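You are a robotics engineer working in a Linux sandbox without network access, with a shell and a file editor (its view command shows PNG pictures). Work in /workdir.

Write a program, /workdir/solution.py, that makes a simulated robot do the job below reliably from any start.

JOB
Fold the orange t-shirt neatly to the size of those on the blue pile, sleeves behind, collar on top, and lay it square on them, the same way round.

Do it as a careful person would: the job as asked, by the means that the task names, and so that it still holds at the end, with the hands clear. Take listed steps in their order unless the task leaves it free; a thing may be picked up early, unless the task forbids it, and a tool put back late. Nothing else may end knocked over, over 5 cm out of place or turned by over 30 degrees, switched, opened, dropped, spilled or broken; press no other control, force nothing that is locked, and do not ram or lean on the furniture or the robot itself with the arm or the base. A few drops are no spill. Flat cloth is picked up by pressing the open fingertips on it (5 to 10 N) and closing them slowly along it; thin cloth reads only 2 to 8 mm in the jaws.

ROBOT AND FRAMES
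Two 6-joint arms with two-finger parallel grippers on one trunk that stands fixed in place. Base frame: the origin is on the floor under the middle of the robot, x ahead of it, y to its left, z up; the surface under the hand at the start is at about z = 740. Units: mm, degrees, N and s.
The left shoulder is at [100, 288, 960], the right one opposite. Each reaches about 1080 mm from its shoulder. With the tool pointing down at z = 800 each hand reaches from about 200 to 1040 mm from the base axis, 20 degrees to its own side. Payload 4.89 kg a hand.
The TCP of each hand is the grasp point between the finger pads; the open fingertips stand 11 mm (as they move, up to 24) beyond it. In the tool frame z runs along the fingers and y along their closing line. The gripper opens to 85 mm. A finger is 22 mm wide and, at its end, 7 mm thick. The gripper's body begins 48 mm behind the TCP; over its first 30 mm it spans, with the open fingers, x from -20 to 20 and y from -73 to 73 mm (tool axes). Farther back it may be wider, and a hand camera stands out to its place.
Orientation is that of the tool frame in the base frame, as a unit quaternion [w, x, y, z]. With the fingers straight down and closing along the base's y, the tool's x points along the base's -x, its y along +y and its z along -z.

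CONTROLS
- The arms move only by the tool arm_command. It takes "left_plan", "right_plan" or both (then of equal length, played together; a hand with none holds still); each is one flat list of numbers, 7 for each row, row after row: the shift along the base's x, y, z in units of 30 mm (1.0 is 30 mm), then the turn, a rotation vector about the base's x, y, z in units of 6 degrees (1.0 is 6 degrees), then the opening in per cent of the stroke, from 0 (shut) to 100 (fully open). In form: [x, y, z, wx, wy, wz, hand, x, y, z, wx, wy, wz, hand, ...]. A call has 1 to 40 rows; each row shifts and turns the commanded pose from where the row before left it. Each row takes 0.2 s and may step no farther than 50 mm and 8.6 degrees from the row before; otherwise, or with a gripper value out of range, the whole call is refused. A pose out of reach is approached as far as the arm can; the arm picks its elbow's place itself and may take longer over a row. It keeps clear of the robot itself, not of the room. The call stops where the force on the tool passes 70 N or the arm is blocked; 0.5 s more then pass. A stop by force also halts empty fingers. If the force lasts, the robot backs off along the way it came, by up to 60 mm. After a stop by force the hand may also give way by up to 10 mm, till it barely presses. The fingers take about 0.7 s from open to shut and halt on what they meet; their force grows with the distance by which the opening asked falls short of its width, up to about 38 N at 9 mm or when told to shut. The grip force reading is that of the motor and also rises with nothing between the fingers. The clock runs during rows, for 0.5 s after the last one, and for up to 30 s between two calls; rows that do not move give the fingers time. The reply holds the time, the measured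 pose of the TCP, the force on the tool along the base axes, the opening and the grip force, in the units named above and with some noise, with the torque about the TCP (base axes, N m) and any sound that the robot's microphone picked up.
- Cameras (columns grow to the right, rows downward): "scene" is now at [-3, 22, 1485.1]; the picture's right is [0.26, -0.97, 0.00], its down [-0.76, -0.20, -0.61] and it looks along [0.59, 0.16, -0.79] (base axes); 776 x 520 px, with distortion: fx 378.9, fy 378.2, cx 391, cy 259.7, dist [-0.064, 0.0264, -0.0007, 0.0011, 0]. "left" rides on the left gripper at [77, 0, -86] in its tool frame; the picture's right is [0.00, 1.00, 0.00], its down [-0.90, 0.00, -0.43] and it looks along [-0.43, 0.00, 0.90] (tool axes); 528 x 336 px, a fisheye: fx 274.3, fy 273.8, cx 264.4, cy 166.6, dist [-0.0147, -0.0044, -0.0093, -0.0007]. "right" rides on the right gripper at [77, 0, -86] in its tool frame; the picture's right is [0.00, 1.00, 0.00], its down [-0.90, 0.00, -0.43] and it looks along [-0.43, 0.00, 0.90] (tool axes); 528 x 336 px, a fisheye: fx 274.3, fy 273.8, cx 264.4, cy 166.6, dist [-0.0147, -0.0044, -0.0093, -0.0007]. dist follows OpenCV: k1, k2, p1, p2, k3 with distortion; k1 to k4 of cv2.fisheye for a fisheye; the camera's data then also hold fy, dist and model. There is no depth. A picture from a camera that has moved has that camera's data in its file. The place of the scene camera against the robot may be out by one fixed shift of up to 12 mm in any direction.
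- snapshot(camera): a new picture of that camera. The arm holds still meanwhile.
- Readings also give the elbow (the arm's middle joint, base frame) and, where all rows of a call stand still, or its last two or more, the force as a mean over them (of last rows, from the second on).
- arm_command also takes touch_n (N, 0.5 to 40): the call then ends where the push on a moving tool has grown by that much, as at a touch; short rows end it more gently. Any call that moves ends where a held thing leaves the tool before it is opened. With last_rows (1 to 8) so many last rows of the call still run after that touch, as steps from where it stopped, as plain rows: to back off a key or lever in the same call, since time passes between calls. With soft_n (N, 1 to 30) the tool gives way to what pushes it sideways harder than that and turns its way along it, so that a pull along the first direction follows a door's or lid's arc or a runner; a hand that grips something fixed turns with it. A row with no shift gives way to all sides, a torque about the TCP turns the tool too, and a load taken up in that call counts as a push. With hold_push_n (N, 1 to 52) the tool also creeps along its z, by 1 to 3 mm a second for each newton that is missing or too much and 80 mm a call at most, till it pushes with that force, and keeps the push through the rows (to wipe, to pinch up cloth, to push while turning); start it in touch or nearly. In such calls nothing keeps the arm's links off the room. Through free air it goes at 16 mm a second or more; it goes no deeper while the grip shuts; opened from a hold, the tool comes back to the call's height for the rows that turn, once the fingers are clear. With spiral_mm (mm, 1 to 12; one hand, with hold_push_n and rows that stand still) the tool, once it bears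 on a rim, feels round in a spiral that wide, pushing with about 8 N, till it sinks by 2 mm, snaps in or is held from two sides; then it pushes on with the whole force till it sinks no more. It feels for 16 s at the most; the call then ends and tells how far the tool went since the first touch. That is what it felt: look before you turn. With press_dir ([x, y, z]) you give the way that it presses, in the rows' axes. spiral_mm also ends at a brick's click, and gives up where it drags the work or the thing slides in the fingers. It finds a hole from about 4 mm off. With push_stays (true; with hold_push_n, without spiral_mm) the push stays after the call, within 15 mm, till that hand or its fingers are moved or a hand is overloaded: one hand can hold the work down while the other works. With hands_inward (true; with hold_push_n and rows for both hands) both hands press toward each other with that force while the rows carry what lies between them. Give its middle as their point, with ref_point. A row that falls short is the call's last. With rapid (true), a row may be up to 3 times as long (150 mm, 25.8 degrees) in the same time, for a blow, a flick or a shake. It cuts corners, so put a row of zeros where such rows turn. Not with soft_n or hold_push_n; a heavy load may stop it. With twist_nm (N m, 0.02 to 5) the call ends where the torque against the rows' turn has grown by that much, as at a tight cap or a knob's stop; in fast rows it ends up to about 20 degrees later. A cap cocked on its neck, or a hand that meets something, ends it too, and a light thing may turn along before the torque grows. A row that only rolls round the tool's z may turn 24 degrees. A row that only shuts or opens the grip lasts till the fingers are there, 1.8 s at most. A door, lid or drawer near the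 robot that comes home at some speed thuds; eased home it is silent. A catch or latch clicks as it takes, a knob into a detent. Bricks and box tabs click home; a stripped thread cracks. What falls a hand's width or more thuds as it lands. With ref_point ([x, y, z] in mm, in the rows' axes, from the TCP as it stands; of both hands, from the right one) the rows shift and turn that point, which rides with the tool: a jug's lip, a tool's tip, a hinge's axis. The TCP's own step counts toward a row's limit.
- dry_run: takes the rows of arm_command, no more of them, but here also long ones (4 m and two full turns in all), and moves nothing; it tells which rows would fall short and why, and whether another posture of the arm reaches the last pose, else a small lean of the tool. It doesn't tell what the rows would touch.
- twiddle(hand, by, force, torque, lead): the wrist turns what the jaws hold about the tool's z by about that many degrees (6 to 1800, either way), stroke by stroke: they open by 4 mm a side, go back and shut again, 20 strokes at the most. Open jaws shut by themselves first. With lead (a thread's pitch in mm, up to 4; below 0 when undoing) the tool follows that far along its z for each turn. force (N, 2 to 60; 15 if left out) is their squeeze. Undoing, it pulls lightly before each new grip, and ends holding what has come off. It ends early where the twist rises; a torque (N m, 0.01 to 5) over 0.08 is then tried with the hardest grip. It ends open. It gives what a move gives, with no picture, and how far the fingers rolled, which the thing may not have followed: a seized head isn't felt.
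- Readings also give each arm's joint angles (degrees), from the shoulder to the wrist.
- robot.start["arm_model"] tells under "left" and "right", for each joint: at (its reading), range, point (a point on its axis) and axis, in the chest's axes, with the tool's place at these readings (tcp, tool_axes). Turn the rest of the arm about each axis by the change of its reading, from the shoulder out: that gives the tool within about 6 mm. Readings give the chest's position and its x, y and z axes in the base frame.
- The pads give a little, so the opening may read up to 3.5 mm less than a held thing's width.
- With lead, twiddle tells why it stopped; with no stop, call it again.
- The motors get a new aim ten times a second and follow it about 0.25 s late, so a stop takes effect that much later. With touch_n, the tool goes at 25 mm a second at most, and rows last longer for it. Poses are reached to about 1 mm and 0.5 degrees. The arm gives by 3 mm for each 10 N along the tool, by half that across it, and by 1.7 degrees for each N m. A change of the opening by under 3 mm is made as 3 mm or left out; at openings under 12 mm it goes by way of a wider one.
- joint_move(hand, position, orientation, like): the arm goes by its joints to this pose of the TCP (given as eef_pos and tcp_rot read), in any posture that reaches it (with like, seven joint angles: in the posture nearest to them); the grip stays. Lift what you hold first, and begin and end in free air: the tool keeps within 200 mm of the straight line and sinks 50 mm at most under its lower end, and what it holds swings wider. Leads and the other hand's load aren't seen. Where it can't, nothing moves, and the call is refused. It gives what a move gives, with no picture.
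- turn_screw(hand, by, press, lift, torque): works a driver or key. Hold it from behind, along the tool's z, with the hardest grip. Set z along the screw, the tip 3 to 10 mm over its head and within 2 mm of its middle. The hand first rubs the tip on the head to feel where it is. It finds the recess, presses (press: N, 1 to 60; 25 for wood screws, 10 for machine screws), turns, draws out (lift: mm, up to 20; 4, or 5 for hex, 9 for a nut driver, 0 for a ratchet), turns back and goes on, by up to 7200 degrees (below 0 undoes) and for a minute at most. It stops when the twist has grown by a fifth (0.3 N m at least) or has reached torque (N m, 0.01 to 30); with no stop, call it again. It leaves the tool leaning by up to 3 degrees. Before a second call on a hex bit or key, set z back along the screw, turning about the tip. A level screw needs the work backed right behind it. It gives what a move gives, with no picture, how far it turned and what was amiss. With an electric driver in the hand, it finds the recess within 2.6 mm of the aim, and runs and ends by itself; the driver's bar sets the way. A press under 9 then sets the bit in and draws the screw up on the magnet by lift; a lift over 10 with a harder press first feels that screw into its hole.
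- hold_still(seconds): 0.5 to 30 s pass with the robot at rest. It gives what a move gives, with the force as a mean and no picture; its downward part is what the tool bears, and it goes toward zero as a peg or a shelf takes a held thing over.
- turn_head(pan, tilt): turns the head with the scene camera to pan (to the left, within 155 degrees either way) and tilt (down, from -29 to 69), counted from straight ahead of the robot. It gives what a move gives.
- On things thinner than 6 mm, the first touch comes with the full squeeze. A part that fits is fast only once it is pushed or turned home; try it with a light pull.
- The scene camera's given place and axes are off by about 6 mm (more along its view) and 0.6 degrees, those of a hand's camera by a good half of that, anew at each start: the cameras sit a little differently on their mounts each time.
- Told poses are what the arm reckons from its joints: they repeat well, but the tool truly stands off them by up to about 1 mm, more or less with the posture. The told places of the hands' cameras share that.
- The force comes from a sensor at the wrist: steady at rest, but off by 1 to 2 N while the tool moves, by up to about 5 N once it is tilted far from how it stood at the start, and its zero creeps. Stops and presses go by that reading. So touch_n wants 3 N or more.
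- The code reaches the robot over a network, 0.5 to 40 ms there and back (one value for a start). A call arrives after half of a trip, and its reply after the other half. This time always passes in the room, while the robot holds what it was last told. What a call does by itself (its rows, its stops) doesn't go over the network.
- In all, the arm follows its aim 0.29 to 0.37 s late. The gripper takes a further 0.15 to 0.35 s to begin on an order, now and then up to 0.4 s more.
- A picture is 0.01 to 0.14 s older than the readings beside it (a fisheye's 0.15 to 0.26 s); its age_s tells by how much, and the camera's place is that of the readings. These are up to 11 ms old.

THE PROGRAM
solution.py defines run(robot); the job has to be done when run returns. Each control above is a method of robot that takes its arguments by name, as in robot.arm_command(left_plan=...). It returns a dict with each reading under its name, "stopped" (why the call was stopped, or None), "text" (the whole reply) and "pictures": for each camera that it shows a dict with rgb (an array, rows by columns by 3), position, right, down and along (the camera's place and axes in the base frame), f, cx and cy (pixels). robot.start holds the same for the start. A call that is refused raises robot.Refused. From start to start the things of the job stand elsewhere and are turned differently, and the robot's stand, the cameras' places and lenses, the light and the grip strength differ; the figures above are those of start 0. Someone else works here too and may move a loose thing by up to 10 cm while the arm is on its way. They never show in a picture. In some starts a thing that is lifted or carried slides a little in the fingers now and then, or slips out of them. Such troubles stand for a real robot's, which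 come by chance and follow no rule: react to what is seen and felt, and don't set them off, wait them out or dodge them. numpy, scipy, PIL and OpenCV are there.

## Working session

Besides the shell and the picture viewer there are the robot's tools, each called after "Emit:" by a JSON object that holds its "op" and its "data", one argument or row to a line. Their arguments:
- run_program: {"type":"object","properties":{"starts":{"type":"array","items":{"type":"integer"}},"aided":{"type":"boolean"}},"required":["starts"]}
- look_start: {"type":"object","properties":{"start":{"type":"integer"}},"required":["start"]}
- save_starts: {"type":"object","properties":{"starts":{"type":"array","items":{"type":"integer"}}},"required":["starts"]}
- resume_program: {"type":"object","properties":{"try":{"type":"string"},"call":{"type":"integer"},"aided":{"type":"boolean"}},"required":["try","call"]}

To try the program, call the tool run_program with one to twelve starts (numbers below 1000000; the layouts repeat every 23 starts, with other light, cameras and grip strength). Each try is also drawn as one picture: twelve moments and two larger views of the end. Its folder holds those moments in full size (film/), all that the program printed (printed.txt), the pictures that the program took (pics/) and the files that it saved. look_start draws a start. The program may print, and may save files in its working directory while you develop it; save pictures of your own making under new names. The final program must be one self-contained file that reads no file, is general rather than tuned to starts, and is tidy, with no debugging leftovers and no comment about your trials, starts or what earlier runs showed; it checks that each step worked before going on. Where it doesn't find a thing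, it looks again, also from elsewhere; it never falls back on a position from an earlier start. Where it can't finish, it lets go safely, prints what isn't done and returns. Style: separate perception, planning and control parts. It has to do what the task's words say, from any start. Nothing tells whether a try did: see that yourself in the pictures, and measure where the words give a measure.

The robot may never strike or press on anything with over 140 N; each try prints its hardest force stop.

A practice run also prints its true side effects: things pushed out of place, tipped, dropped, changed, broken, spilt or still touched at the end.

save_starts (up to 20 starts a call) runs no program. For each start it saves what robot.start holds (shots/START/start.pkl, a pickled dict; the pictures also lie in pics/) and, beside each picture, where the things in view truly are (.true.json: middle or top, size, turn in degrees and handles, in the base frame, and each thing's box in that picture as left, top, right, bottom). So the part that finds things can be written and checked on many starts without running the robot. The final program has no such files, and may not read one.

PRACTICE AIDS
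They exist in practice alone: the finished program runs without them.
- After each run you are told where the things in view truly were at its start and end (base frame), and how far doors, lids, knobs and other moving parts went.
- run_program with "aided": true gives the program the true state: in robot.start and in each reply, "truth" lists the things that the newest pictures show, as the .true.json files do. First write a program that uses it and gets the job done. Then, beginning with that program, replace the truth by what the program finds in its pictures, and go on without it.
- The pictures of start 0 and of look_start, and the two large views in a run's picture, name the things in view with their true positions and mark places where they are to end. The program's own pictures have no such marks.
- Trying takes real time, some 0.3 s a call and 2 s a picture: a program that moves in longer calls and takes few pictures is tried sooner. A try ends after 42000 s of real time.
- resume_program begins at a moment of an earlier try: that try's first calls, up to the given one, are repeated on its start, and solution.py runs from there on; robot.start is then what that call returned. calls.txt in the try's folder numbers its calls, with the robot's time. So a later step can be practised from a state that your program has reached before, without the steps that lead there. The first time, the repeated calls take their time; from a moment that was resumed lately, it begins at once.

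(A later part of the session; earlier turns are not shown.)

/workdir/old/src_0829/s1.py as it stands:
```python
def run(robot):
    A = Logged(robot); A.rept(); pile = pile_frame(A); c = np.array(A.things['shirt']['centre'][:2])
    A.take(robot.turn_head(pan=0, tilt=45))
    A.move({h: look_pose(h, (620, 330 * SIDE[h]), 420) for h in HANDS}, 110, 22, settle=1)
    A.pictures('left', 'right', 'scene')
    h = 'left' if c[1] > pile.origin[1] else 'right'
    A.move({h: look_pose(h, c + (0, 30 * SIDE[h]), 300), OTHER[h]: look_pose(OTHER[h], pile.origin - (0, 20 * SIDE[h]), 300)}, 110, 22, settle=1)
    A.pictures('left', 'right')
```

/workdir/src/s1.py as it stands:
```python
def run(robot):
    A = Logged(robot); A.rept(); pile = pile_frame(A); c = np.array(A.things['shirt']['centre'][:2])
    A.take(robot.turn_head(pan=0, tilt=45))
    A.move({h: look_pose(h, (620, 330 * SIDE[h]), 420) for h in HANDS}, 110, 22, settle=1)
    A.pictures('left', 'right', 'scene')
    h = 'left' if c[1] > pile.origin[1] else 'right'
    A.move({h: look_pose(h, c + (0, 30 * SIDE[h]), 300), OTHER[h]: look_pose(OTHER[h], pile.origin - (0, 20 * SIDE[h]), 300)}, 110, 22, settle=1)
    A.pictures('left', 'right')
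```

```bash
cd /workdir && cat f/d_plan.py f/e_act.py
```

```text
# ---------------------------------------------------------------- Planning

def shoulder(hand):
    return np.array([60.0, 420.0 * SIDE[hand], 960.0])


def bearing(hand, xy):
    """The direction in which the arm reaches out to a place; as a yaw, the middle of the wrist's range."""
    return angle(np.asarray(xy)[:2] - shoulder(hand)[:2]) + 12 * SIDE[hand]


def tool_down(yaw=0.0, lean=(0.0, 0.0)):
    """Fingers down. At yaw 0 they close along y, the camera toward the robot; they point along lean (degrees)."""
    return (Rotation.from_rotvec([lean[1], -lean[0], 0], degrees=True)
            * Rotation.from_euler("z", yaw, degrees=True) * Rotation.from_quat([0, 1, 0, 0]))


class Pose:
    """The fingertips' place, the tool's yaw and lean, and the opening in mm (None: as it is)."""

    def __init__(self, tip, yaw, lean=(0.0, 0.0), opening=None):
        self.tip, self.yaw, self.lean, self.opening = np.array(tip, float), float(yaw), np.array(lean, float), opening

    def rotation(self):
        return tool_down(self.yaw, self.lean)

    def but(self, shift=(0, 0, 0), **changes):
        return Pose(**{**vars(self), "tip": self.tip + shift, **changes})


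class Posture:
    """Where an arm's links stand, elbow up, for a pose of its tool. Its stretch spans upper arm and forearm."""

    def __init__(self, hand, pose):
        self.tip, self.axes = pose.tip, pose.rotation().as_matrix()
        self.base, forward = shoulder(hand), self.axes[:, 2]
        self.wrist = self.tip - (242 + TIP) * forward
        reach = self.wrist - self.base
        swing = angle(reach) + SIDE[hand] * np.degrees(np.arcsin(min(134 / np.hypot(*reach[:2]), 1)))
        out, across = np.append(heading(swing), 0), np.append(heading(swing + 90), 0)
        self.knuckle = self.wrist - 100 * unit(np.cross(forward, across))
        ahead, up = (self.knuckle - self.base) @ out, self.knuckle[2] - self.base[2]
        self.stretch = np.hypot(ahead, up)
        rise = np.arctan2(up, ahead) + np.arccos(np.clip((425 ** 2 + self.stretch ** 2 - 392 ** 2) / (850 * self.stretch), -1, 1))
        self.elbow = self.base + 425 * (np.cos(rise) * out + [0, 0, np.sin(rise)])
        self.forearm_end = self.base + ahead * out + [0, 0, up]
        self.inset = -138 * SIDE[hand] * across

    def on_tool(self, x, y, z):
        return self.tip + self.axes @ [x, y, z - TIP]

    def rods(self, opening):
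        """The arm and its gripper as rods (end, end, radius)."""
        tool = self.on_tool
        rods = [(self.base + self.inset, self.elbow + self.inset, 70), (self.elbow + self.inset, self.elbow, 75),
                (self.elbow, self.forearm_end, 52), (self.forearm_end, self.knuckle, 55), (self.knuckle, self.wrist, 55),
                (self.wrist, tool(0, 0, -140), 50), (tool(0, 0, -140), tool(0, 0, -75), 40), (tool(60, 0, -105), tool(85, 0, -100), 30)]
        for side in (1, -1):
            pad = side * (opening / 2 + 5)
            rods += [(tool(0, pad, TIP - 10 - opening / 8), tool(0, pad, -20), 14), (tool(0, pad + 8 * side, -25), tool(0, 55 * side, -65), 22)]
        return rods

    def feasible(self):
        """Whether the arm gets there, with its camera clear of the table."""
        return 232 < self.stretch < 803 and self.on_tool(85, 0, -100)[2] > TABLE_Z + 45


def within_reach(hand, pose, limit=790):
    """The pose, leant outward or inward as far as the arm needs, and turned no farther than the wrist goes."""
    middle = bearing(hand, pose.tip)
    pose = pose.but(yaw=np.clip(pose.yaw, middle - 150, middle + 150))
    for _ in range(32):
        stretch = Posture(hand, pose).stretch
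        if 240 < stretch < limit:
            break
        pose = pose.but(lean=pose.lean + heading(middle) * (3 if stretch > 500 else -3))
    return pose


def viewpoint(hand, xy, height):
    """A pose that has the hand's camera at that height over a place, or aimed at it from as near as it gets."""
    inward = unit(shoulder(hand)[:2] - xy)
    for back in range(0, 600, 15):
        lean = np.degrees(np.arctan(-back * inward / height)) - (13, 0)
        camera = above(xy + back * inward - (15, 0), height)
        pose = Pose(camera - tool_down(0, lean).apply([77, 0, -86 - TIP]), 0, lean, 85.0)
        if Posture(hand, pose).stretch < 785:
            break
    return pose


def resting(hand):
    return Pose(above((520, 450 * SIDE[hand]), 320), 0)


def on_pile(pile, xy, margin=0.0):
    return (np.abs(pile.local(xy)) < PILE_SIZE / 2 + margin).all(-1)


def rim(pile):
    return pile.place(box(*PILE_SIZE)[0])


class Grip:
    """A pinch: the fingertips come down around centre and close along across.

    outward is the side of the gripped cloth that faces away from the other hand once it hangs.
    """
    thickness = base = scoop = 0.0
    yaw, spins = None, (0,)
    press, least = 7.0, 0.0  # the force on the cloth (N), and the least that the jaws should then read

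    def approach(self, hand):
        """The pose in which the open fingers just touch, with the least lean that the arm allows."""
        middle = bearing(hand, self.centre) if self.yaw is None else self.yaw
        choices = product(self.spins, range(-39, 40, 3), range(-12, 13, 3))
        for spin, sway, tilt in sorted(choices, key=lambda c: (c[0] / 4) ** 2 + c[1] ** 2 + 3 * (c[2] - self.scoop) ** 2):
            across = heading(angle(self.across) + spin)
            height = self.base + 2 + 0.2 * self.thickness + np.sin(np.radians(np.abs([sway, tilt]))) @ (11, self.opening / 2)
            pose = Pose(above(self.centre, height), middle + wrap(angle(across) + 90 - middle, 180),
                        sway * leftward(across) - tilt * across, self.opening)
            if Posture(hand, pose).feasible() and Posture(hand, pose.but((0, 0, 80))).feasible():
                return pose
        raise Setback("the cloth is out of the %s hand's reach" % hand)


class TipGrip(Grip):
    """A pinch around a tip of the cloth."""
    opening, spins = 40.0, range(-75, 91, 15)

    def __init__(self, tip, outward, base=0.0):
        self.outward, self.across, self.base = outward, leftward(outward), base
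        self.centre = tip - 17 * outward

    @classmethod
    def farthest(cls, points, way, base=0.0):
        """The grip of the tip that lies farthest along a way."""
        depth = (points @ way).max() - points @ way
        tip = points[depth < 8].mean(0)
        near = points[(depth < 45) & (np.linalg.norm(points - tip, axis=1) < 70)]
        return cls(tip, unit(tip - near.mean(0) + 2 * way) if len(near) else way, base)

    def aim(self, view):
        points = view.blob(self.centre)
        points = points[np.linalg.norm(points - self.centre, axis=1) < 60]
        if len(points) < 50 or ((points - self.centre) @ self.outward).max() > 55:
            raise Setback("the cloth's tip is not where it was")
        self.centre = self.farthest(points, self.outward).centre

    def deepen(self):
        pass


class EdgeGrip(Grip):
    """A pinch across an edge of the cloth: one finger comes down by gap beside it, the other by bite on it.

    across is that edge's normal. At a corner, end is the normal of the other edge, which is margin away.
    """

    def __init__(self, edge, across, end=None, margin=16.0, bite=24.0, gap=7.0, **more):
        self.edge, self.across, self.outward = edge, across, across
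        self.end, self.margin, self.bite, self.gap = end, margin, bite, gap
        vars(self).update(more)

    @property
    def centre(self):
        return self.edge - self.across * (self.bite - self.gap) / 2

    @property
    def opening(self):
        return self.bite + self.gap

    def aim(self, view):
        def offset(point, normal):
            offsets, clear = view.edges(point + np.outer([-6, 0, 6], leftward(normal)), np.array([normal] * 3), 22)
            return normal * np.median(offsets) * (np.median(clear) > 0.55)

        for _ in range(2):
            self.edge = self.edge + offset(self.edge, self.across)
            if self.end is not None:
                self.edge = self.edge + offset(self.edge - 0.8 * self.bite * self.across + self.margin * self.end, self.end)
        if view.at(self.edge - np.outer([10, 20, 30], self.across)).max() < -0.3:
            raise Setback("the cloth's edge is not where it was")

    def deepen(self):
        self.bite += 8


def choose_corner(points, hand, pile, hint):
    """The grip of a tip that stands out, on the hand's own side or near a hint, and off the pile if there is one."""
    middle = points.mean(0)
    offsets = points - middle
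    score = np.linalg.norm(offsets, axis=1)
    score += 0.25 * SIDE[hand] * offsets[:, 1] if hint is None else -0.8 * np.linalg.norm(points - hint, axis=1)
    score -= 300 * on_pile(pile, points, 30) + 3 * np.maximum(np.linalg.norm(points - shoulder(hand)[:2], axis=1) - 990, 0)
    tip = points[score.argmax()]
    near = points[np.linalg.norm(points - tip, axis=1) < 60]
    return TipGrip.farthest(near, unit(tip - middle), PILE_HEIGHT * on_pile(pile, tip, 5))


def pair(frame, yaws, along, height, span, lean=(0.0, 0.0)):
    """Poses of both hands, span apart across a frame."""
    return {hand: within_reach(hand, Pose(above(frame.place((along, frame.side(hand) * span / 2)), height), yaws[hand], lean))
            for hand in HANDS}


def together(poses):
    return {hand: [both[hand] for both in poses] for hand in HANDS}


class Layout:
    """Where the work is done: in a lane on the free side of the pile, which the lead hand works on."""

    def __init__(self, table, pile, lead=None):
        self.table = table
        self.lead = lead or ("left" if pile.origin[1] < (table[2] + table[3]) / 2 else "right")
        self.other, self.free = OTHER[self.lead], SIDE[self.lead]
        self.pile_rim = rim(pile)
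        self.y = self.free * max((self.free * self.pile_rim[:, 1]).max() + 285, 0)
        self.x = max(table[0] + 30, 425)
        # The last fold turns the shirt over, so it is laid out the opposite way to those on the pile.
        self.turn = 0 if pile.axes[0][0] < 0 else 180
        near, far = Frame((self.x, self.y), 180), Frame((self.x + 350, self.y), 0)
        self.first_lay, self.second_lay = (near, far) if self.turn == 0 else (far, near)

    def rope(self, hand):
        """The way on which one hand lays the hanging shirt down across the lane, as (place, height)."""
        x = max(self.table[0] + 140, 570)
        way = ((-200, 600), (-185, 500), (170, 130), (330, 20)) if hand == self.lead else ((60, 600), (50, 500), (-120, 150), (-200, 20))
        return [(np.array([x, self.y + self.free * y]), height) for y, height in way]

    def folding_place(self):
        """The shirt's frame that keeps it on the table and off the pile, and asks the least of the arms."""
        corners = np.array([(-5, 60), (-5, 180), SLEEVE_TIP + (0, 15), SLEEVE_END + (10, 20), (330, 190)])
        corners = np.vstack([corners, mirror(corners)])
        # Along, to the side, and the reach that the arm has there without leaning; how much that counts.
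        tasks = np.array([(FOLD, 85, 880, 3), (155, 235, 900, 2), (150, -25, 900, 1), (325, 160, 880, 0.5), (-DRAG, 160, 760, 0.4)])

        def cost(frame):
            places = frame.place(corners)
            total = 0.12 * (frame.turn - self.turn) ** 2 + 0.02 * abs(frame.origin[1] - self.y)
            total += 10 * np.maximum(np.array(self.table)[[0, 2]] + 25 - places, 0).sum()
            total += 10 * np.maximum(places + 25 - np.array(self.table)[[1, 3]], 0).sum()
            pile = frame.local(self.pile_rim)
            needed = np.interp(pile[:, 0], [-220, -120, -20, 220, 260, 350, 400], [0, 200, 280, 285, 220, 220, 0])
            total += 10 * max((needed - np.abs(pile[:, 1])).max(), 0)
            for hand in HANDS:
                hands = frame.place(mirror(tasks[:, :2], frame.side(hand)))
                reach = np.linalg.norm(hands - shoulder(hand)[:2], axis=1)
                total += (np.maximum(reach - tasks[:, 2], 0) + np.maximum(385 - reach, 0) + np.maximum(385 - hands[:, 0], 0)) @ tasks[:, 3]
            return total

        start = self.x + (0 if self.turn == 0 else 300)
        choices = product(range(-20, 181, 20), range(-100, 61, 20), range(-20, 21, 5))
        return min((Frame((start + dx, self.y + self.free * dy), self.turn + turn) for dx, dy, turn in choices), key=cost)


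def sleeve_pull(shirt, cuff):
    """The shift that takes a point of a bunched sleeve's edge out to where the cuff lies in a flat shirt."""
    along, left = shirt.local(cuff)
    short = np.interp(along, *np.transpose([SLEEVE_TIP, SLEEVE_END])) - abs(left)
    return shirt.direction((0, np.sign(left) * max(short - 6, 0)))


def side_fold(hand, start, shirt, grip, height, slant):
    """The arc that takes a pinched cuff over to the other side, and the way in which the hand then leaves.

    At its end the fingers point back by slant, so that the cuff falls flat.
    """
    side = shirt.side(hand)
    held = mirror(shirt.local(start.tip[:2] - grip.opening / 2 * grip.across), side)
    end = above(shirt.place((held[0], side * (2 * CREASE + 17 - held[1]))), height)
    onward = shirt.direction(mirror(shirt.axes @ grip.across))
    spin, rise = wrap(angle(onward) - angle(grip.across), 180), 0.31 * distance(start.tip, end)
    arc = []
    for t in np.linspace(0, np.pi, 7)[1:]:
        part = (1 - np.cos(t)) / 2
        tip = start.tip + (end - start.tip) * part + [0, 0, rise * np.sin(t)]
        arc.append(within_reach(hand, Pose(tip, start.yaw + spin * t / np.pi, start.lean * (1 - part) - slant * part * onward)))
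    return arc, onward


def stacking(pile, yaws, length, span, depths, slant=0):
    """Each hand's poses that set the hanging package's collar end on the pile's and lower the rest along it.

    depths tell how much of its length each hand has gathered. The fingers come to point back by slant,
    or by as much of it as the arms have room for.
    """
    start, lean, paths = -length / 2 - 17, -slant * pile.axes[0], {}
    for hand in HANDS:
        hanging = length - depths[hand]
        end = start + hanging
        way = ((start - 15, hanging + 42, 0), (start - 3, hanging - 5, 0), (start + 0.4 * hanging, 0.68 * hanging, 0.3),
               (end - 35, 60, 0.7), (end - 3, 20, 1), (end + 22, 10 + slant / 8, 1), (end + 55, 14, 1))
        *paths[hand], leaving = [pair(pile, yaws, along, PILE_HEIGHT + height, span, part * lean)[hand] for along, height, part in way]
        if slant > 0 and np.any(leaving.lean != lean):
            return stacking(pile, yaws, length, span, depths, slant - 6)
    return paths


def stacking_place(table, pile, shirt):
    """The pile's frame, slid toward the robot and the folded shirt as far as both hands need to reach over it."""
    yaws = {hand: wrap(pile.turn, 180) - 90 * SIDE[hand] for hand in HANDS}
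    toward = np.sign([-pile.axes[0][0], pile.local(shirt.origin)[1]])
    best, least = pile, np.inf
    for slide in sorted(product(range(0, 241, 20), range(0, 181, 20)), key=sum):
        place = pile.moved(*toward * slide)
        overhang = table[0] - rim(place)[:, 0].min()
        cost = 0.5 * sum(slide) + 40 * np.count_nonzero(slide) + any(slide) * 0.25 * max(overhang, 0) ** 2
        if cost >= least or inside((-20, 280, -130, 130), shirt.local(rim(place))).any():
            continue
        paths = stacking(place, yaws, 245, 185, dict.fromkeys(HANDS, 20))
        cost += max(8 * max(np.linalg.norm(pose.lean) - easy, 0) + 1000 * (not Posture(hand, pose).feasible())
                    for hand in HANDS for pose, easy in zip(paths[hand], (48, 42, 40, 30, 22, 20)))
        if cost < least:
            best, least = place, cost
    return best


def push(pile, axis, by):
    """A hand, its poses and how far they slide the pile along one of its axes: by, or as much of it as the hand can."""
    way = pile.axes[axis] * np.sign(by)
    strokes = []
    for hand in HANDS:
        poses, done = [], 0.0
        yaw = bearing(hand, pile.origin) + wrap(angle(way) - bearing(hand, pile.origin), 180)
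        for along in [-30, *np.linspace(0, abs(by), 6)]:
            place = pile.origin + way * (along - PILE_SIZE[axis] / 2 - 9)
            options = (Pose(above(place, abs(lean) / 6 - 6), yaw, way * lean, 85.0) for lean in (21, 14, 28, 7, 0, -7, -14, -21))
            pose = next((p for p in options if Posture(hand, p).feasible() and Posture(hand, p.but((0, 0, 100))).feasible()), None)
            if pose is None:
                break
            poses.append(pose)
            done = max(along, 0)
        merit = done + sum(pose.lean @ way for pose in poses) / 10 - distance(pile.origin, shoulder(hand)) / 100
        strokes.append((merit, hand, poses, done * np.sign(by)))
    return max(strokes, key=lambda stroke: stroke[0])[1:]


# ---------------------------------------------------------------- Control

class Arms:
    """Moves both hands through poses, and takes pictures."""

    def __init__(self, robot):
        self.robot, self.reading = robot, robot.start
        self.opening = {hand: self.width(hand) if self.width(hand) > 15 else 0.0 for hand in HANDS}

    def width(self, hand):
        return self.reading[hand + "_gripper_width"]

    def force(self, hand):
        return np.array(self.reading[hand + "_wrist_force"], float)

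    def holds(self, hand):
        return self.opening[hand] == 0 and self.width(hand) > 0.6

    def pose(self, hand):
        w, x, y, z = self.reading[hand + "_tcp_rot"]
        rotation = Rotation.from_quat([x, y, z, w])
        forward = rotation.apply([0, 0, 1])
        tip = np.array(self.reading[hand + "_eef_pos"], float) + TIP * forward
        lean = unit(forward[:2]) * np.degrees(np.arccos(np.clip(-forward[2], -1, 1)))
        yaw = -(tool_down(0, lean).inv() * rotation).as_rotvec(degrees=True)[2]
        middle = bearing(hand, tip)
        return Pose(tip, middle + wrap(yaw - middle), lean)

    def move(self, paths, step=48.0, settle=0):
        """Takes the hands through lists of poses (None: stay), side by side, and tells whether they arrived."""
        paths = {hand: path if isinstance(path, list) else [path] for hand, path in paths.items()}
        now, rows = {hand: self.pose(hand) for hand in paths}, {hand: [] for hand in paths}
        for k in range(max(map(len, paths.values()))):
            goal = {hand: path[k] if k < len(path) and path[k] else now[hand] for hand, path in paths.items()}
            count = max(self._rows_needed(now[hand], goal[hand], step) for hand in paths)
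            for hand in paths:
                if goal[hand].opening is not None:
                    self.opening[hand] = goal[hand].opening
                rows[hand] += self._rows(now[hand], goal[hand], count, self.opening[hand])
            now = goal
        for hand in paths:
            rows[hand] += [[0.0] * 6 + rows[hand][-1][6:]] * settle
        for first in range(0, max(map(len, rows.values())), 40):
            plans = {hand + "_plan": np.ravel(rows[hand][first:first + 40]).tolist() for hand in rows}
            self.reading = self.robot.arm_command(rapid=step > 48, **plans)
            if self.reading["stopped"]:
                break
        return all(np.linalg.norm(self.pose(hand).tip - now[hand].tip) < 15 for hand in paths)

    @staticmethod
    def _rows_needed(a, b, step):
        tilt = np.linalg.norm(b.lean - a.lean)
        way = np.linalg.norm(b.tip - a.tip) + TIP * np.radians(tilt)
        turn = abs(b.yaw - a.yaw) * (1 + tilt / 400) + tilt
        return int(max(1, np.ceil(way / step), np.ceil(turn / (step / 5 if step > 48 else 8))))

    @staticmethod
    def _rows(a, b, count, opening):
        parts = np.linspace(0, 1, count + 1)
        turns = [tool_down(a.yaw + t * (b.yaw - a.yaw), a.lean + t * (b.lean - a.lean)) for t in parts]
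        places = [a.tip + t * (b.tip - a.tip) - TIP * turn.apply([0, 0, 1]) for t, turn in zip(parts, turns)]
        return [[*((places[i + 1] - places[i]) / 30), *((turns[i + 1] * turns[i].inv()).as_rotvec(degrees=True) / 6),
                 min(100.0, opening / 0.85)] for i in range(count)]

    def turn_head(self, pan, tilt):
        self.reading = self.robot.turn_head(pan=pan, tilt=tilt)

    def pictures(self, *cameras):
        bodies = [rod for hand in HANDS for rod in Posture(hand, self.pose(hand)).rods(self.width(hand))]
        return [dict(self.robot.snapshot(camera=name)["pictures"][name], bodies=bodies) for name in cameras]

    def look(self, places, height):
        """Pictures from the hands' cameras over the given places, the hands kept apart."""
        places = {hand: np.array(xy, float) for hand, xy in places.items()}
        if len(places) == 2:
            gap = max(270 - places["left"][1] + places["right"][1], 0)
            places = {hand: xy + (0, SIDE[hand] * gap / 2) for hand, xy in places.items()}
        self.move({hand: viewpoint(hand, xy, height) for hand, xy in places.items()}, 110, 1)
        return self.pictures(*places)


class Hands(Arms):
    """Pinches, carries and lets go of cloth."""

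    def __init__(self, robot):
        super().__init__(robot)
        self.twist = dict.fromkeys(HANDS, 0.0)

    def reach(self, paths, step=48.0, settle=0):
        """A move that has to arrive, and with whatever the hands hold."""
        holding = [hand for hand in HANDS if self.holds(hand)]
        arrived = self.move(paths, step, settle)
        for hand in holding:
            if self.opening[hand] == 0 and not self.holds(hand):
                raise Setback("the cloth slipped out of the %s hand" % hand)
        if not arrived:
            raise Setback("a hand did not get where it should")

    def pinch(self, grips, table, tries=3):
        """Aims each grip from just above it, presses the open fingertips on the cloth and closes them."""
        for deeper in range(tries):
            touch = {hand: grip.approach(hand) for hand, grip in grips.items()}
            self.reach({hand: pose.but((0, 0, 80)) for hand, pose in touch.items()}, 110, 1)
            for (hand, grip), picture in zip(grips.items(), self.pictures(*grips)):
                grip.aim(TopView([picture], around(grip.centre, 140), table, height=2 + grip.base + grip.thickness, cell=1.5))
                touch[hand] = within_reach(hand, touch[hand].but(tip=np.append(grip.centre, touch[hand].tip[2] - deeper)), 808)
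                self.twist[hand] = touch[hand].yaw - angle(grip.outward)
            idle = {hand: self.force(hand)[2] for hand in grips}
            self.reach({hand: [pose.but((0, 0, z)) for z in (44, 32, 20, 8, 0)] for hand, pose in touch.items()})
            rise = {hand: np.clip(0.3 * (self.force(hand)[2] - idle[hand] - grip.press), -2.5 - 0.2 * grip.thickness, 8)
                    for hand, grip in grips.items()}
            self.move({hand: self.pose(hand).but((0, 0, rise[hand]), opening=0.0) for hand in grips})
            if max(map(self.width, grips)) > 13:
                self.move({hand: self.pose(hand) for hand in grips})
            grips = {hand: grip for hand, grip in grips.items()
                     if not self.holds(hand) or (self.width(hand) < grip.least and deeper < tries - 1)}
            if not grips:
                return
            self.move({hand: [self.pose(hand).but(opening=30.0), self.pose(hand).but((0, 0, 60))] for hand in grips}, 60)
            for grip in grips.values():
                grip.deepen()
        raise Setback("the fingers did not get hold of the cloth")

    def release(self, ways, brush=0.0):
        """Opens the hands and takes them away and up; first, level, by brush, to stroke the cloth flat."""
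        paths = {}
        for hand, way in ways.items():
            pose = self.pose(hand)
            steps = ((brush / 2, 0), (brush, 0)) if brush else ((8, 12),)
            paths[hand] = [pose.but(opening=24.0)] + [within_reach(hand, pose.but((*(way * along), up)))
                                                      for along, up in (*steps, (brush + 12, 45), (brush + 12, 110))]
        self.move(paths)

    def facing(self, hand, outward):
        """The yaw that turns the outer side of the held cloth that way."""
        yaw = self.pose(hand).yaw
        return yaw + wrap(self.twist[hand] + angle(outward) - yaw)

    def yaws(self, frame):
        return {hand: self.facing(hand, frame.side(hand) * frame.axes[1]) for hand in HANDS}

    def span(self):
        return distance(self.pose("left").tip, self.pose("right").tip)

    def tension(self):
        """How hard the cloth draws the hands together, apart from the sensors' offset."""
        return (self.force("right") - self.force("left")) @ unit(self.pose("left").tip - self.pose("right").tip) / 2

    def tauten(self, poses):
        """Takes the hands apart through pairs of poses until the cloth between them is taut.

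        Returns how many steps that took and by how much the tension grew.
        """
        slack = self.tension()
        for steps, both in enumerate(poses, 1):
            self.reach(both)
            if self.tension() > slack + 0.7:
                break
        return steps, self.tension() - slack

    def hang(self, frame, along, height, span, step):
        """Lifts the cloth to hang across a frame and spreads it by steps until it is just taut. Returns the yaws and the span."""
        yaws = self.yaws(frame)
        top = pair(frame, yaws, along, height, span)
        now = {hand: self.pose(hand) for hand in HANDS}
        lifted = {hand: within_reach(hand, pose.but((*(0.3 * (top[hand].tip - pose.tip)[:2]), max(200 + TABLE_Z - pose.tip[2], 0))))
                  for hand, pose in now.items()}
        self.reach(together([lifted, top]), 80, 1)
        steps, tension = self.tauten([pair(frame, yaws, along, height, span + step * k) for k in range(1, 8)])
        return yaws, span + step * (steps - np.clip(0.4 * (tension - 1.5), 0, 1))

    def lay(self, frame, length, span):
        """Lets the cloth hang taut and draws it down onto the table. Returns where the hands end."""
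        yaws, span = self.hang(frame, -length - 50, length + 50, span, 25)
        way = ((-length - 35, length - 5), (-0.45 * length, 0.33 * length), (-50, 28), (0, 14))
        self.reach(together([pair(frame, yaws, along, height, span) for along, height in way]))
        return {hand: self.pose(hand).tip[:2] for hand in HANDS}
```

```bash
cd /workdir && cat f/g_job.py; cat f/z_debug.py; cat x/pat.py; cat x/drv.py
```

```text
# ---------------------------------------------------------------- The job

class Job:
    """The steps of the job. Each checks its result and raises Setback if the shirt has to be taken up anew."""

    def __init__(self, robot):
        self.hands = Hands(robot)
        self.table = self.pile = self.layout = None
        self.home = None  # where the pile stood before it was slid
        self.hint = None  # near which place the shirt is best taken up
        self.tangles = 0

    def attempt(self):
        if self.layout is None or not self.hands.holds(self.layout.lead):
            self.take_corner()
        self.take_opposite_corner()
        self.take_sleeves()
        self.take_hem()
        shirt, grips = self.take_cuffs(self.fold_in_half())
        self.fold_sides(shirt, grips)
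        self.stack(shirt)
        self.inspect()

    def view(self, pictures, height=2.0):
        """The shirt as the pictures show it. Notes it if they also show that the pile has been moved."""
        self.follow_pile(pictures)
        return TopView(pictures, self.table, self.table, orange, height)

    def follow_pile(self, pictures):
        if self.pile:
            self.place_pile(track_pile(pictures, self.pile))

    def place_pile(self, pile):
        self.pile, self.layout = pile, Layout(self.table, pile, self.layout and self.layout.lead)

    def survey(self):
        """Finds the table, the pile and the shirt, from further places if need be. Returns the last two."""
        pictures = []
        for pan, x, y in ((0, 620, 330), (25, 850, 400), (-25, 500, 200)):
            self.hands.turn_head(pan, 45)
            pictures += self.hands.look({hand: (x, y * SIDE[hand]) for hand in HANDS}, 540) + self.hands.pictures("scene")
            self.table = self.table or find_table(pictures)
            if self.table:
                pile, shirt = find_pile(pictures, self.table), find_shirt(pictures, self.table)
                if shirt is not None and (pile is not None or self.pile):
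                    self.follow_pile(pictures)
                    return pile, shirt
        raise Setback("the pile or the shirt is not to be seen")

    def measure_pile(self, near):
        """Looks at the pile from above, from other places too if need be."""
        hand = "left" if near[1] > (self.table[2] + self.table[3]) / 2 else "right"
        for shift, height in (((0, 0), 420), ((-50, 0), 340), ((40, 50 * SIDE[hand]), 500)):
            picture, = self.hands.look({hand: near + shift}, height)
            pile = measure_pile(picture, near, self.pile and self.pile.turn)
            if pile:
                return self.place_pile(pile)
        raise Setback("the pile is not seen clearly")

    def take_corner(self):
        hands = self.hands
        pile, shirt = self.survey()
        if self.pile is None:
            self.measure_pile(pile)
        lead, other = self.layout.lead, self.layout.other
        target = shirt.mean(0) if self.hint is None else (shirt.mean(0) + self.hint) / 2
        hands.move({other: resting(other), lead: viewpoint(lead, target, 420)}, 110, 1)
        points = self.view(hands.pictures(lead), 6).blob(shirt.mean(0))
        hint, self.hint = self.hint, None
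        if len(points) < 1000:
            raise Setback("the shirt is not seen clearly")
        hands.pinch({lead: choose_corner(points, lead, self.pile, hint)}, self.table)

    def lay_rope(self, hand, watch):
        """Lets the shirt hang from one hand and lays it down at full length; the other hand goes to watch."""
        hands, way = self.hands, self.layout.rope(hand)
        yaw = hands.facing(hand, way[-1][0] - way[0][0])
        top, *down = [within_reach(hand, Pose(above(place, height), yaw)) for place, height in way]
        pose = hands.pose(hand)
        lifted = within_reach(hand, pose.but((0, 0, max(TABLE_Z + 250 - pose.tip[2], 0))))
        hands.reach({hand: [lifted, top], OTHER[hand]: [None, resting(OTHER[hand])]}, 80, 1)
        hands.reach({hand: down, OTHER[hand]: [None, None, watch]}, 48, 1)

    def take_opposite_corner(self):
        lead, other = self.layout.lead, self.layout.other
        way = np.array([0.0, SIDE[other]])
        self.lay_rope(lead, viewpoint(other, self.layout.rope(lead)[0][0] - 60 * way, 450))
        points = self.view(self.hands.pictures(other), 4).blob()
        if len(points) < 1000:
            points = self.view(self.hands.look({other: self.layout.rope(lead)[0][0]}, 540) + self.hands.pictures("scene"), 4).blob()
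        if len(points) < 1000:
            raise Setback("the shirt's far end is not to be seen")
        grip = TipGrip.farthest(points, way)
        if on_pile(self.pile, grip.centre, 25):
            raise Setback("the shirt's far end lies at the pile")
        if distance(grip.centre, self.hands.pose(lead).tip) < 370:
            self.hands.release({lead: -way})
            self.hint = grip.centre
            raise Setback("the shirt hung doubled")
        self.hands.pinch({other: grip}, self.table)

    def take_sleeves(self):
        hands, lead, other, laid = self.hands, self.layout.lead, self.layout.other, self.layout.first_lay
        ends = hands.lay(laid, 320, min(hands.span() - 10, 490))
        hands.release({other: unit(laid.direction((1, laid.side(other))))})
        sleeves = find_sleeves(self.view(hands.look({other: laid.place((-190, 60 * laid.side(other)))}, 520)), laid, ends)
        if sleeves is None:
            self.tangles += 1
            if self.tangles % 2 == 0:
                hands.release({lead: unit(laid.direction((1, laid.side(lead))))})
                self.hint = ends[other]
            raise Setback("the shirt did not open out")
        if distance(sleeves[lead][0], ends[lead]) > 60:
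            hands.release({lead: unit(laid.direction((1, laid.side(lead))))})
        hands.pinch({hand: TipGrip(*sleeves[hand]) for hand in HANDS if not hands.holds(hand)}, self.table)

    def take_hem(self):
        hands, laid = self.hands, self.layout.second_lay
        ends = hands.lay(laid, 360, 425)
        hands.release({hand: unit(laid.direction((1, laid.side(hand)))) for hand in HANDS})
        self.hint = ends[self.layout.lead]
        shirt, match = find_skirt(self.view(hands.look(dict.fromkeys(HANDS, laid.place((-220, 0))), 500)), laid)
        if match < 0.45:
            raise Setback("the shirt's hem does not lie flat")
        self.hint = None
        hands.pinch({hand: EdgeGrip(shirt.place(mirror(HEM - (16, 0), shirt.side(hand))), shirt.side(hand) * shirt.axes[1], shirt.axes[0])
                     for hand in HANDS}, self.table)

    def fold_in_half(self):
        """Draws the shirt onto the table collar first and takes its hem back onto its shoulders. Returns the shirt's frame."""
        hands, place = self.hands, self.layout.folding_place()
        yaws, span = hands.hang(place, -DRAG, LENGTH + 40, 305, 10)
        way = ((20 - DRAG, LENGTH - 6), (200 - DRAG, 325), (375 - DRAG, 200), (325, 200), (255, 170))
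        watch = {hand: within_reach(hand, pose.but(yaw=pose.yaw - 62 * place.side(hand), lean=(-9, -8 * SIDE[hand])))
                 for hand, pose in pair(place, yaws, 200, 155, span).items()}
        hands.reach(together([pair(place, yaws, along, height, span) for along, height in way] + [watch]), 48, 1)
        view = self.view(hands.pictures(*HANDS))
        collar, match = find_collar(view, place.moved(15))
        shirt = Frame(collar.origin, angle(place.place((325, 0)) - collar.origin)) if match > 0.5 else place.moved(15)
        yaws, end = hands.yaws(shirt), 2 * FOLD - LENGTH + 30
        hands.reach(together([pair(shirt, yaws, along, height, span) for along, height in ((end + 90, 120), (end + 25, 55), (end, 14))]))
        hands.release({hand: unit(shirt.direction((-1, 2 * shirt.side(hand)))) for hand in HANDS})
        if match > 0.5 and shows_front(view, collar):
            self.hint = shirt.place(mirror(SLEEVE_TIP, shirt.side(self.layout.other)))
            raise Setback("the shirt lies face up")
        self.hint = shirt.place(mirror(SLEEVE_TIP, shirt.side(self.layout.lead)))
        if match <= 0.5:
            raise Setback("the shirt's collar does not lie flat")
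        return shirt

    def take_cuffs(self, shirt):
        """Pinches both sleeves and pulls them out if they are bunched. Returns the shirt's frame and the grips."""
        hands = self.hands
        view = self.view(hands.look(dict.fromkeys(HANDS, shirt.place((130, 0))), 450))
        shirt, match = find_halved(view, shirt)
        cuffs = {hand: find_cuff(view, shirt, shirt.side(hand)) for hand in HANDS}
        if match < 0.35 or None in cuffs.values():
            raise Setback("the halved shirt does not lie flat")
        grips = {hand: EdgeGrip(*cuff) for hand, cuff in cuffs.items()}
        hands.pinch(grips, self.table)
        self.hint = None
        pulls = {hand: sleeve_pull(shirt, grip.edge) for hand, grip in grips.items()}
        steps = int(sum(map(np.linalg.norm, pulls.values())) / 12)
        if steps:
            hands.reach({hand: hands.pose(hand).but((0, 0, 8)) for hand in HANDS})
            hands.tauten([{hand: within_reach(hand, hands.pose(hand).but((*(part * pulls[hand]), 0)), 808) for hand in HANDS}
                          for part in np.linspace(0, 1, steps + 1)[1:]])
        return shirt, grips

    def fold_sides(self, shirt, grips):
        """One hand holds its cuff while the other takes its side over the middle; then the first follows."""
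        hands, lead, other = self.hands, self.layout.lead, self.layout.other
        for hand, height, slant in ((lead, 16, 0), (other, 25, 33)):
            arc, onward = side_fold(hand, hands.pose(hand), shirt, grips[hand], height, slant)
            hands.reach({hand: arc}, 60)
            hands.release({hand: onward}, 40)
            if hand == lead:
                hands.move({lead: viewpoint(lead, shirt.place((120, 430 * shirt.side(lead))), 420)}, 110)

    def slide_pile(self, goal, axes):
        """Pushes the pile to a place, along one of its axes after the other, with the open fingers low on its side."""
        hands = self.hands
        for axis in np.repeat(axes, 2):
            by = self.pile.local(goal)[axis]
            hand, poses, done = push(self.pile, axis, by)
            if abs(done) < 15:
                continue
            start, way = poses[0], self.pile.axes[axis]
            hands.move({OTHER[hand]: resting(OTHER[hand]), hand: [None, within_reach(hand, start.but((0, 0, 160)))]}, 110)
            hands.reach({hand: [start.but((0, 0, 45)), start]}, 24)
            if not hands.move({hand: poses[1:]}, 18):
                done += (hands.pose(hand).tip - poses[-1].tip)[:2] @ way
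            hands.move({hand: [within_reach(hand, hands.pose(hand).but((*(-np.sign(by) * away * way), up)))
                               for away, up in ((25, 6), (40, 160))]}, 60)
            self.place_pile(Frame(self.pile.origin + done * way, self.pile.turn))
        if distance(self.pile.origin, goal) > 30:
            raise Setback("the pile could not be slid")

    def stack(self, shirt):
        """Takes the package by its folded end and lays it over onto the pile, slid into reach if need be."""
        hands, lead, other = self.hands, self.layout.lead, self.layout.other
        self.measure_pile(self.pile.origin)
        goal = stacking_place(self.table, self.pile, shirt).origin
        if distance(goal, self.pile.origin) > 15:
            self.home = self.home or self.pile
            self.slide_pile(goal, (0, 1))
            self.measure_pile(self.pile.origin)
        hands.move({other: viewpoint(other, self.pile.origin, 420), lead: viewpoint(lead, shirt.place((130, 0)), 420)}, 110, 1)
        points = self.view(hands.pictures(lead, other), 10).blob(shirt.place((130, 0)))
        if len(points) < 1000:
            raise Setback("the folded shirt is not to be seen")
        package, (length, width) = extent(points, shirt)
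        if np.abs((length, width) - PILE_SIZE).max() > 28:
            raise Setback("the folded shirt measures %.0f by %.0f mm" % (length, width))
        fold = package.moved(length / 2)
        grips = {}
        for hand in HANDS:
            side = fold.side(hand)
            grips[hand] = EdgeGrip(fold.place((0, side * (width / 2 - 22))), fold.axes[0], side * fold.axes[1], 20, 29, 7,
                                   outward=side * fold.axes[1], thickness=8, scoop=9, yaw=-90 * SIDE[hand], press=10, least=3.0)
        hands.pinch(grips, self.table)
        span, yaws, depths = hands.span(), hands.yaws(fold), {hand: grip.bite - 8 for hand, grip in grips.items()}
        lift = together([pair(fold, yaws, along, height, span + wider)
                         for along, height, wider in ((-15, 30, 3), (-80, 160, 10), (-190, length + 30, 16))])
        over = stacking(self.pile, hands.yaws(self.pile), length, span + 18, depths)
        hands.reach({hand: lift[hand] + over[hand][:1] for hand in HANDS}, 70, 1)
        self.follow_pile(hands.pictures(*HANDS))
        hands.reach(stacking(self.pile, hands.yaws(self.pile), length, span + 18, depths, 36), 40)
        hands.release(dict.fromkeys(HANDS, self.pile.axes[0]), 30)

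    def inspect(self):
        """Measures the shirt against the pile under it."""
        hands, lead, other = self.hands, self.layout.lead, self.layout.other
        hands.move({lead: resting(lead), other: [None, viewpoint(other, self.pile.origin, 460)]}, 110, 1)
        measures = measure_stack(*hands.pictures(other), self.pile, self.table)
        if measures is None:
            raise Setback("the shirt is not on the pile")
        size, off, stray = measures
        print("The shirt measures %.0f by %.0f mm and lies within %.0f mm of the pile's edges." % (*size, off))
        if max(*np.abs(size - PILE_SIZE), off) > 24 or stray > 17:
            raise Setback("the shirt does not lie square on the pile")

    def recover(self, keep=True):
        """After a setback, leaves the shirt in the lead hand if that still holds it and may keep it, else on the table."""
        hands = self.hands
        holder = self.layout and next((hand for hand in (self.layout.lead, self.layout.other) if hands.holds(hand)), None)
        free = {hand: unit(shoulder(hand)[:2] - hands.pose(hand).tip[:2]) for hand in HANDS
                if hand != holder and (hands.opening[hand] == 0 or hands.pose(hand).tip[2] < TABLE_Z + 100)}
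        if free:
            hands.release(free)
        if holder and not (keep and holder == self.layout.lead):
            try:
                self.lay_rope(holder, None)
            except Setback as setback:
                print("Setback: %s." % setback)
            hands.release({holder: np.array([0.0, SIDE[holder]])})
            self.hint = self.layout.rope(holder)[0][0] + (0, 60 * self.layout.free)

    def leave(self):
        """Pushes the pile back to where it stood, and takes the hands away."""
        try:
            if self.home:
                self.slide_pile(self.home.origin, (1, 0))
        except Setback as setback:
            print("Not done: the pile is not back in its place, as %s." % setback)
        self.hands.move({hand: resting(hand) for hand in HANDS}, 110)


def run(robot):
    job = Job(robot)
    for tries_left in reversed(range(ATTEMPTS)):
        try:
            job.attempt()
            break
        except (Setback, robot.Refused) as setback:
            print("Setback: %s." % setback)
            job.recover(keep=tries_left > 0)
    else:
        print("Not done: the shirt does not lie folded on the pile.")
    job.leave()


# ---- development only
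import pickle, time, inspect
LIMIT = 2500
T0 = time.time(); DBG = open('debug.txt', 'w')
def dbg(*a): DBG.write(' '.join(map(str, a)) + '\n'); DBG.flush()
def fmt(x):
    if isinstance(x, Frame): return 'F(%.0f,%.0f,%.1f)' % (*x.origin, x.turn)
    if isinstance(x, np.ndarray): return str(x.round(1).tolist()).replace(' ', '') if x.size < 6 else 'pts%d@%s' % (len(x), fmt(x.mean(0)))
    if isinstance(x, (tuple, list)): return '(' + ','.join(map(fmt, x)) + ')'
    if isinstance(x, dict): return '{' + ','.join(k[0] + ':' + fmt(v) for k, v in x.items()) + '}'
    return '%.3g' % x if isinstance(x, float) else str(x)
def spy(name):
    f = globals()[name]
    def g(*a):
        r = f(*a); dbg('     ', name, fmt(r)); return r
    globals()[name] = g
for _n in 'find_table find_pile measure_pile find_sleeves find_skirt find_collar find_cuff find_halved extent measure_stack stacking_place seam_depth'.split(): spy(_n)
_track = track_pile
def track_pile(p, pile):
    r = _track(p, pile)
    if r is not pile: dbg('      PILE MOVED', fmt(pile), fmt(r)); print('PILE MOVED', fmt(pile), fmt(r))
    return r
def spy_aim(C):
    f = C.aim
    def aim(s, v):
        c = s.centre.copy(); f(s, v); dbg('      aim', fmt(c), fmt(s.centre - c))
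    C.aim = aim
spy_aim(TipGrip); spy_aim(EdgeGrip)
_fp = Layout.folding_place
def _fp2(s): r = _fp(s); dbg('      folding_place', fmt(r)); return r
Layout.folding_place = _fp2
class Proxy:
    def __init__(s, robot): s.r, s.start, s.Refused, s.log, s.n, s.last = robot, robot.start, robot.Refused, [], 0, None
    def truth(s, r):
        T = r.get('truth'); T = (T['things'] if isinstance(T, dict) else T) or []
        for t in T:
            if 'orange' in t['name']:
                o = str(np.array(t['own_corners']).astype(int).tolist()).replace(' ', '') + ' neck %s top %s' % (t['neck'], t['top_z'])
                if o != s.last: dbg('      truth', o); s.last = o
    def take(s, r):
        s.n += 1; s.log.append({k: v for k, v in r.items() if k != 'pictures'}); A = Arms.__new__(Arms); A.reading = r
        tag = '/'.join([f.function for f in inspect.stack()[2:6] if f.function not in ('move', 'reach', 'attempt', 'run', '_run', '<dictcomp>')][:2][::-1])
        def one(h):
            p = A.pose(h); return '| %s y%.0f l%.0f F%s w%s' % (p.tip.round().astype(int).tolist(), p.yaw, np.linalg.norm(p.lean), r[h + '_wrist_force'], r[h + '_gripper_width'])
        dbg('#%d %s t%s W%.0f' % (s.n, tag, r['time_s'], time.time() - T0), (r['stopped'] or '')[:120], *[one(h).replace(', ', ',') for h in HANDS]); return r
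    def arm_command(s, **k): return s.take(s.r.arm_command(**k))
    def turn_head(s, **k): return s.take(s.r.turn_head(**k))
    def snapshot(s, camera):
        r = s.r.snapshot(camera=camera); s.n += 1; s.log.append(dict(snap=camera, truth=r.get('truth'))); s.truth(r)
        pickle.dump(s.log, open('log.pkl', 'wb')); return r
class Cut(Exception): pass
_attempt, _inspect = Job.attempt, Job.inspect
def attempt(s):
    if time.time() - T0 > LIMIT: raise Cut
    _attempt(s)
def sideview(s):
    h, lead, free = s.hands, s.layout.lead, s.layout.free
    p = Pose(above(s.pile.origin + (0, 215 * free), 100), -90 * free, (0, -38 * free), 85.0)
    h.move({s.layout.other: resting(s.layout.other), lead: [None, within_reach(lead, p.but((0, 60 * free, 120))), within_reach(lead, p)]}, 110, 1); h.pictures(lead)
    h.move({lead: [within_reach(lead, p.but((0, 60 * free, 120))), resting(lead)]}, 110)
def inspect2(s):
    try: _inspect(s)
    finally: sideview(s)
Job.attempt, Job.inspect = attempt, inspect2
_run = run
def run(robot):
    p = Proxy(robot); _print = print
    globals()['print'] = lambda *a: (_print('#%d' % p.n, *a), dbg('>>>', *a))
    try: _run(p)
    except Cut: print('cut')
    pickle.dump(p.log, open('log.pkl', 'wb'))


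# ---- experiment: does patting flatten the package?
_side = sideview
def sideview(s):
    _side(s)
    h, hand = s.hands, s.layout.other
    yaw = bearing(hand, s.pile.origin) + wrap(s.pile.turn - bearing(hand, s.pile.origin), 180)
    at = lambda a, l, z: within_reach(hand, Pose(above(s.pile.place((a, l)), PILE_HEIGHT + z), yaw, opening=85.0))
    h.move({hand: at(-70, 40, 80)}, 110)
    for a, l in ((-70, 35), (-70, -35), (0, -35), (0, 35), (70, 35), (70, -35)):
        h.move({hand: [at(a, l, 55), at(a, l, 20), at(a, l, 3)]}, 48); print('pat', h.force(hand))
        h.move({hand: [at(a, l, 55)]}, 60)
    h.move({hand: viewpoint(hand, s.pile.origin, 460)}, 110, 1); h.pictures(hand)
    _side(s)
    goal = {'left': Pose((330, 600, 1250), -20), 'right': Pose((220, 300, 1250), -20)}
    print('near', h.move({k: within_reach(k, p) for k, p in goal.items()}, 80), h.pose('right').tip)
    h.move({k: resting(k) for k in HANDS}, 110)


# ---- resume driver
def state(p, table, pile, lead):
    job = Job(p); job.table = table; job.pile = pile; job.layout = Layout(table, pile, lead); return job
def wrapped(f):
    def run(robot):
        p = Proxy(robot); _print = print
        globals()['print'] = lambda *a: (_print('#%d' % p.n, *a), dbg('>>>', *a))
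        p.log.append({k: v for k, v in robot.start.items() if k != 'pictures'})
        try: f(p)
        finally: pickle.dump(p.log, open('log.pkl', 'wb'))
    return run
def hem_state(p):
    if p.start['left_eef_pos'][1] < 150: job = state(p, (188, 992, -752, 652), Frame((792, 313), -2.2), 'right')
    else: job = state(p, (385, 1190, -700, 700), Frame((715, -334), 176.4), 'left')
    job.hands.twist = {'left': -90.0, 'right': 90.0}
    return job
```

```bash
cd /workdir && ls runs | tail -50; ls /tmp/*.py; cat /tmp/s1.py; cat /tmp/s2.py; cat /tmp/s5.py; cat tools/ev.py; nproc
```

```text
006_start13
006_start5
007_start13
007_start5
008_start5
009_start5
010_start5
011_start5
012_start5
013_start100
013_start101
013_start102
013_start103
013_start92
013_start93
013_start94
013_start95
013_start96
013_start97
013_start98
013_start99
014_start104
014_start105
014_start106
014_start107
014_start108
014_start109
014_start110
014_start111
014_start112
014_start113
014_start114
015_start5
016_start13
016_start8
017_start8
018_start13
019_start8
020_start8
021_start27
021_start30
022_start26
022_start34
023_start26
023_start30
024_start47
024_start50
025_start19
026_start65
026_start70
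/tmp/a.py
/tmp/a1.py
/tmp/a2.py
/tmp/a3.py
/tmp/a4.py
/tmp/a5.py
/tmp/a6.py
/tmp/a7.py
/tmp/a8.py
/tmp/c1.py
/tmp/c2.py
/tmp/c3.py
/tmp/c4.py
/tmp/c5.py
/tmp/c6.py
/tmp/c7.py
/tmp/c8.py
/tmp/c9.py
/tmp/clean.py
/tmp/d1.py
/tmp/d2.py
/tmp/d3.py
/tmp/d4.py
/tmp/fp.py
/tmp/g.py
/tmp/h1.py
/tmp/h1b.py
/tmp/h2.py
/tmp/h3.py
/tmp/h4.py
/tmp/h5.py
/tmp/m1.py
/tmp/m2.py
/tmp/m3.py
/tmp/m4.py
/tmp/m5.py
/tmp/p1.py
/tmp/pl.py
/tmp/r1.py
/tmp/s1.py
/tmp/s2.py
/tmp/s3.py
/tmp/s4.py
/tmp/s5.py
/tmp/st.py
/tmp/w1.py
/tmp/w2.py
import sys,re; sys.path.insert(0,'/workdir/tools')
from ev import *
G=final(); globals().update({k:v for k,v in G.items() if k[0]!='_'})
def calls(run):
    log=pickle.load(open(f'/workdir/runs/{run}/log.pkl','rb')); first=0 if 'time_s' in log[0] and open(f'/workdir/runs/{run}/solution.py').read().count('resume driver') else 1
    fs=sorted(glob.glob(f'/workdir/runs/{run}/pics/*.png'),key=lambda f:int(os.path.basename(f).split('_')[0]))
    ks=[i+first for i,l in enumerate(log) if 'snap' in l]; fs=fs[len(fs)-len(ks):]; out={}
    for k,f in zip(ks,fs):
        c=load(f); rd=next(l for l in log[k-first::-1] if 'snap' not in l); c['bodies']=bodies(G,rd); c['rd']=rd; out[k]=c
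    return out
def found(run,name):
    last=0
    for l in open(f'/workdir/runs/{run}/debug.txt'):
        if l[0]=='#': last=int(l.split()[0][1:])
        m=re.match(r'\s+'+name+r' \(?F\(([-\d.]+),([-\d.]+),([-\d.]+)\)',l)
        if m: yield last,Frame(tuple(map(float,m.groups()[:2])),float(m.group(3)))
def local_image(pics,f,box=(-60,320,-320,320),h=2):
    a,b=np.meshgrid(np.arange(box[0],box[1],1.),np.arange(box[2],box[3],1.),indexing='ij'); xy=f.place(np.stack([a,b],-1)); P=np.dstack([xy,np.full_like(a,740+h)])
    ims=[cv2.remap(np.ascontiguousarray(c['rgb'][...,::-1]),project(c,P)[0],None,cv2.INTER_CUBIC) for c in pics]
    if len(ims)==1: return ims[0]
    near=np.linalg.norm(P-pics[0]['position'],axis=-1)<np.linalg.norm(P-pics[1]['position'],axis=-1)
    return np.where(near[...,None],ims[0],ims[1])
if __name__=='__main__':
  ims=[]
  for run in sys.argv[1:]:
    C=calls(run)
    for k,f in found(run,'find_halved'):
        pics=[C[k+1],C[k+2]]; im=local_image(pics,f).copy()
        line=np.array([NECK,SLEEVE_TIP,SLEEVE_END,ARMPIT,(FOLD,173)]); line=np.vstack([line,mirror(line[::-1])])
        cv2.polylines(im,[(line[:,::-1]+(320,60)).astype(np.int32)],True,(0,255,0),1)
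        v=TopView(pics,around(f.place((130,0)),400)); t=''
        for s in (-1,1):
            al=np.array([60,80,100,120,140,160,180]); o,c=v.edges(f.place(np.column_stack([al,np.full(7,220*s)])),np.tile(s*f.axes[1],(7,1)),60,10); t+=str((220+o).astype(int))
        print(run,k,t)
        cv2.putText(im,run+' #%d'%k,(4,14),0,.5,(255,0,0)); ims.append(im)
  save(ims,3)
from s1 import *
for run in '020_start8 022_start34 023_start30 024_start50'.split():
    C=calls(run); pile=list(found(run,'measure_pile'))[-1][1]; k,f=list(found(run,'extent'))[-1]
    T={'020_start8':(207,992,-752,652)}.get(run) or eval(re.search(r'find_table (.*)',open(f'/workdir/runs/{run}/debug.txt').read()).group(1))
    r=measure_stack(C[k+1],pile,T); v=TopView([C[k+1]],around(pile.origin,350),T,orange,PILE_HEIGHT+20)
    mid=extent(v.blob(),pile)[0]
    print(run,r,[round(seam_depth(v,fr.moved(-120),symmetric((24, 62), (45, 55), (63, 42), (75, 22), (80, 0))),3) for fr in (mid,mid.moved(turn=180))])
from s1 import *
run='026_start65'; C=calls(run); pile=list(found(run,'measure_pile'))[-1][1]; T=(642,1480,-662,768); ims=[]
for k,f,h in ((149,pile,55),(167,pile,55),(136,Frame((811,120),0),10)):
    im=local_image([C[k]],f,(-170,170,-160,160),h); im=cv2.resize(im,None,fx=1.9,fy=1.9,interpolation=cv2.INTER_CUBIC)
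    im2=(255*(im/255.)**4).astype(np.uint8)
    v=TopView([C[k]],around(f.origin,350),T,orange,h-5); a,b=np.meshgrid(np.arange(-170,170,1/1.9),np.arange(-160,160,1/1.9),indexing='ij'); m=v.at(f.place(np.stack([a,b],-1)))
    cs,_=cv2.findContours((m>.1).astype(np.uint8),cv2.RETR_LIST,cv2.CHAIN_APPROX_NONE); cv2.drawContours(im2,cs,-1,(0,200,0),1)
    for i in (im,im2): cv2.rectangle(i,(int(1.9*(160-107.5)),int(1.9*(170-122))),(int(1.9*(160+107.5)),int(1.9*(170+122))),(255,0,0),1)
    ims.append(np.vstack([im,im2]))
cv2.imwrite('/workdir/view/a.png',np.hstack(ims))
import sys,glob,numpy as np,cv2,pickle,os
sys.path.insert(0,'/workdir/tools')
from rec import bodies,run_pics,draw,start_pics
from surv import surveys,truth,mosaic
from montage import montage
from geo import load
np.set_printoptions(precision=2,suppress=True,linewidth=200)
def final():
    G={}; exec(''.join(open(f).read() for f in sorted(glob.glob('/workdir/f/[a-y]_*.py'))),G)
    if 'Posture' not in G: exec(open('/workdir/src/p2_kin.py').read(),G)
    return G
def save(ims,cols,name='a'): cv2.imwrite(f'/workdir/view/{name}.png',montage(ims,cols))
2
```

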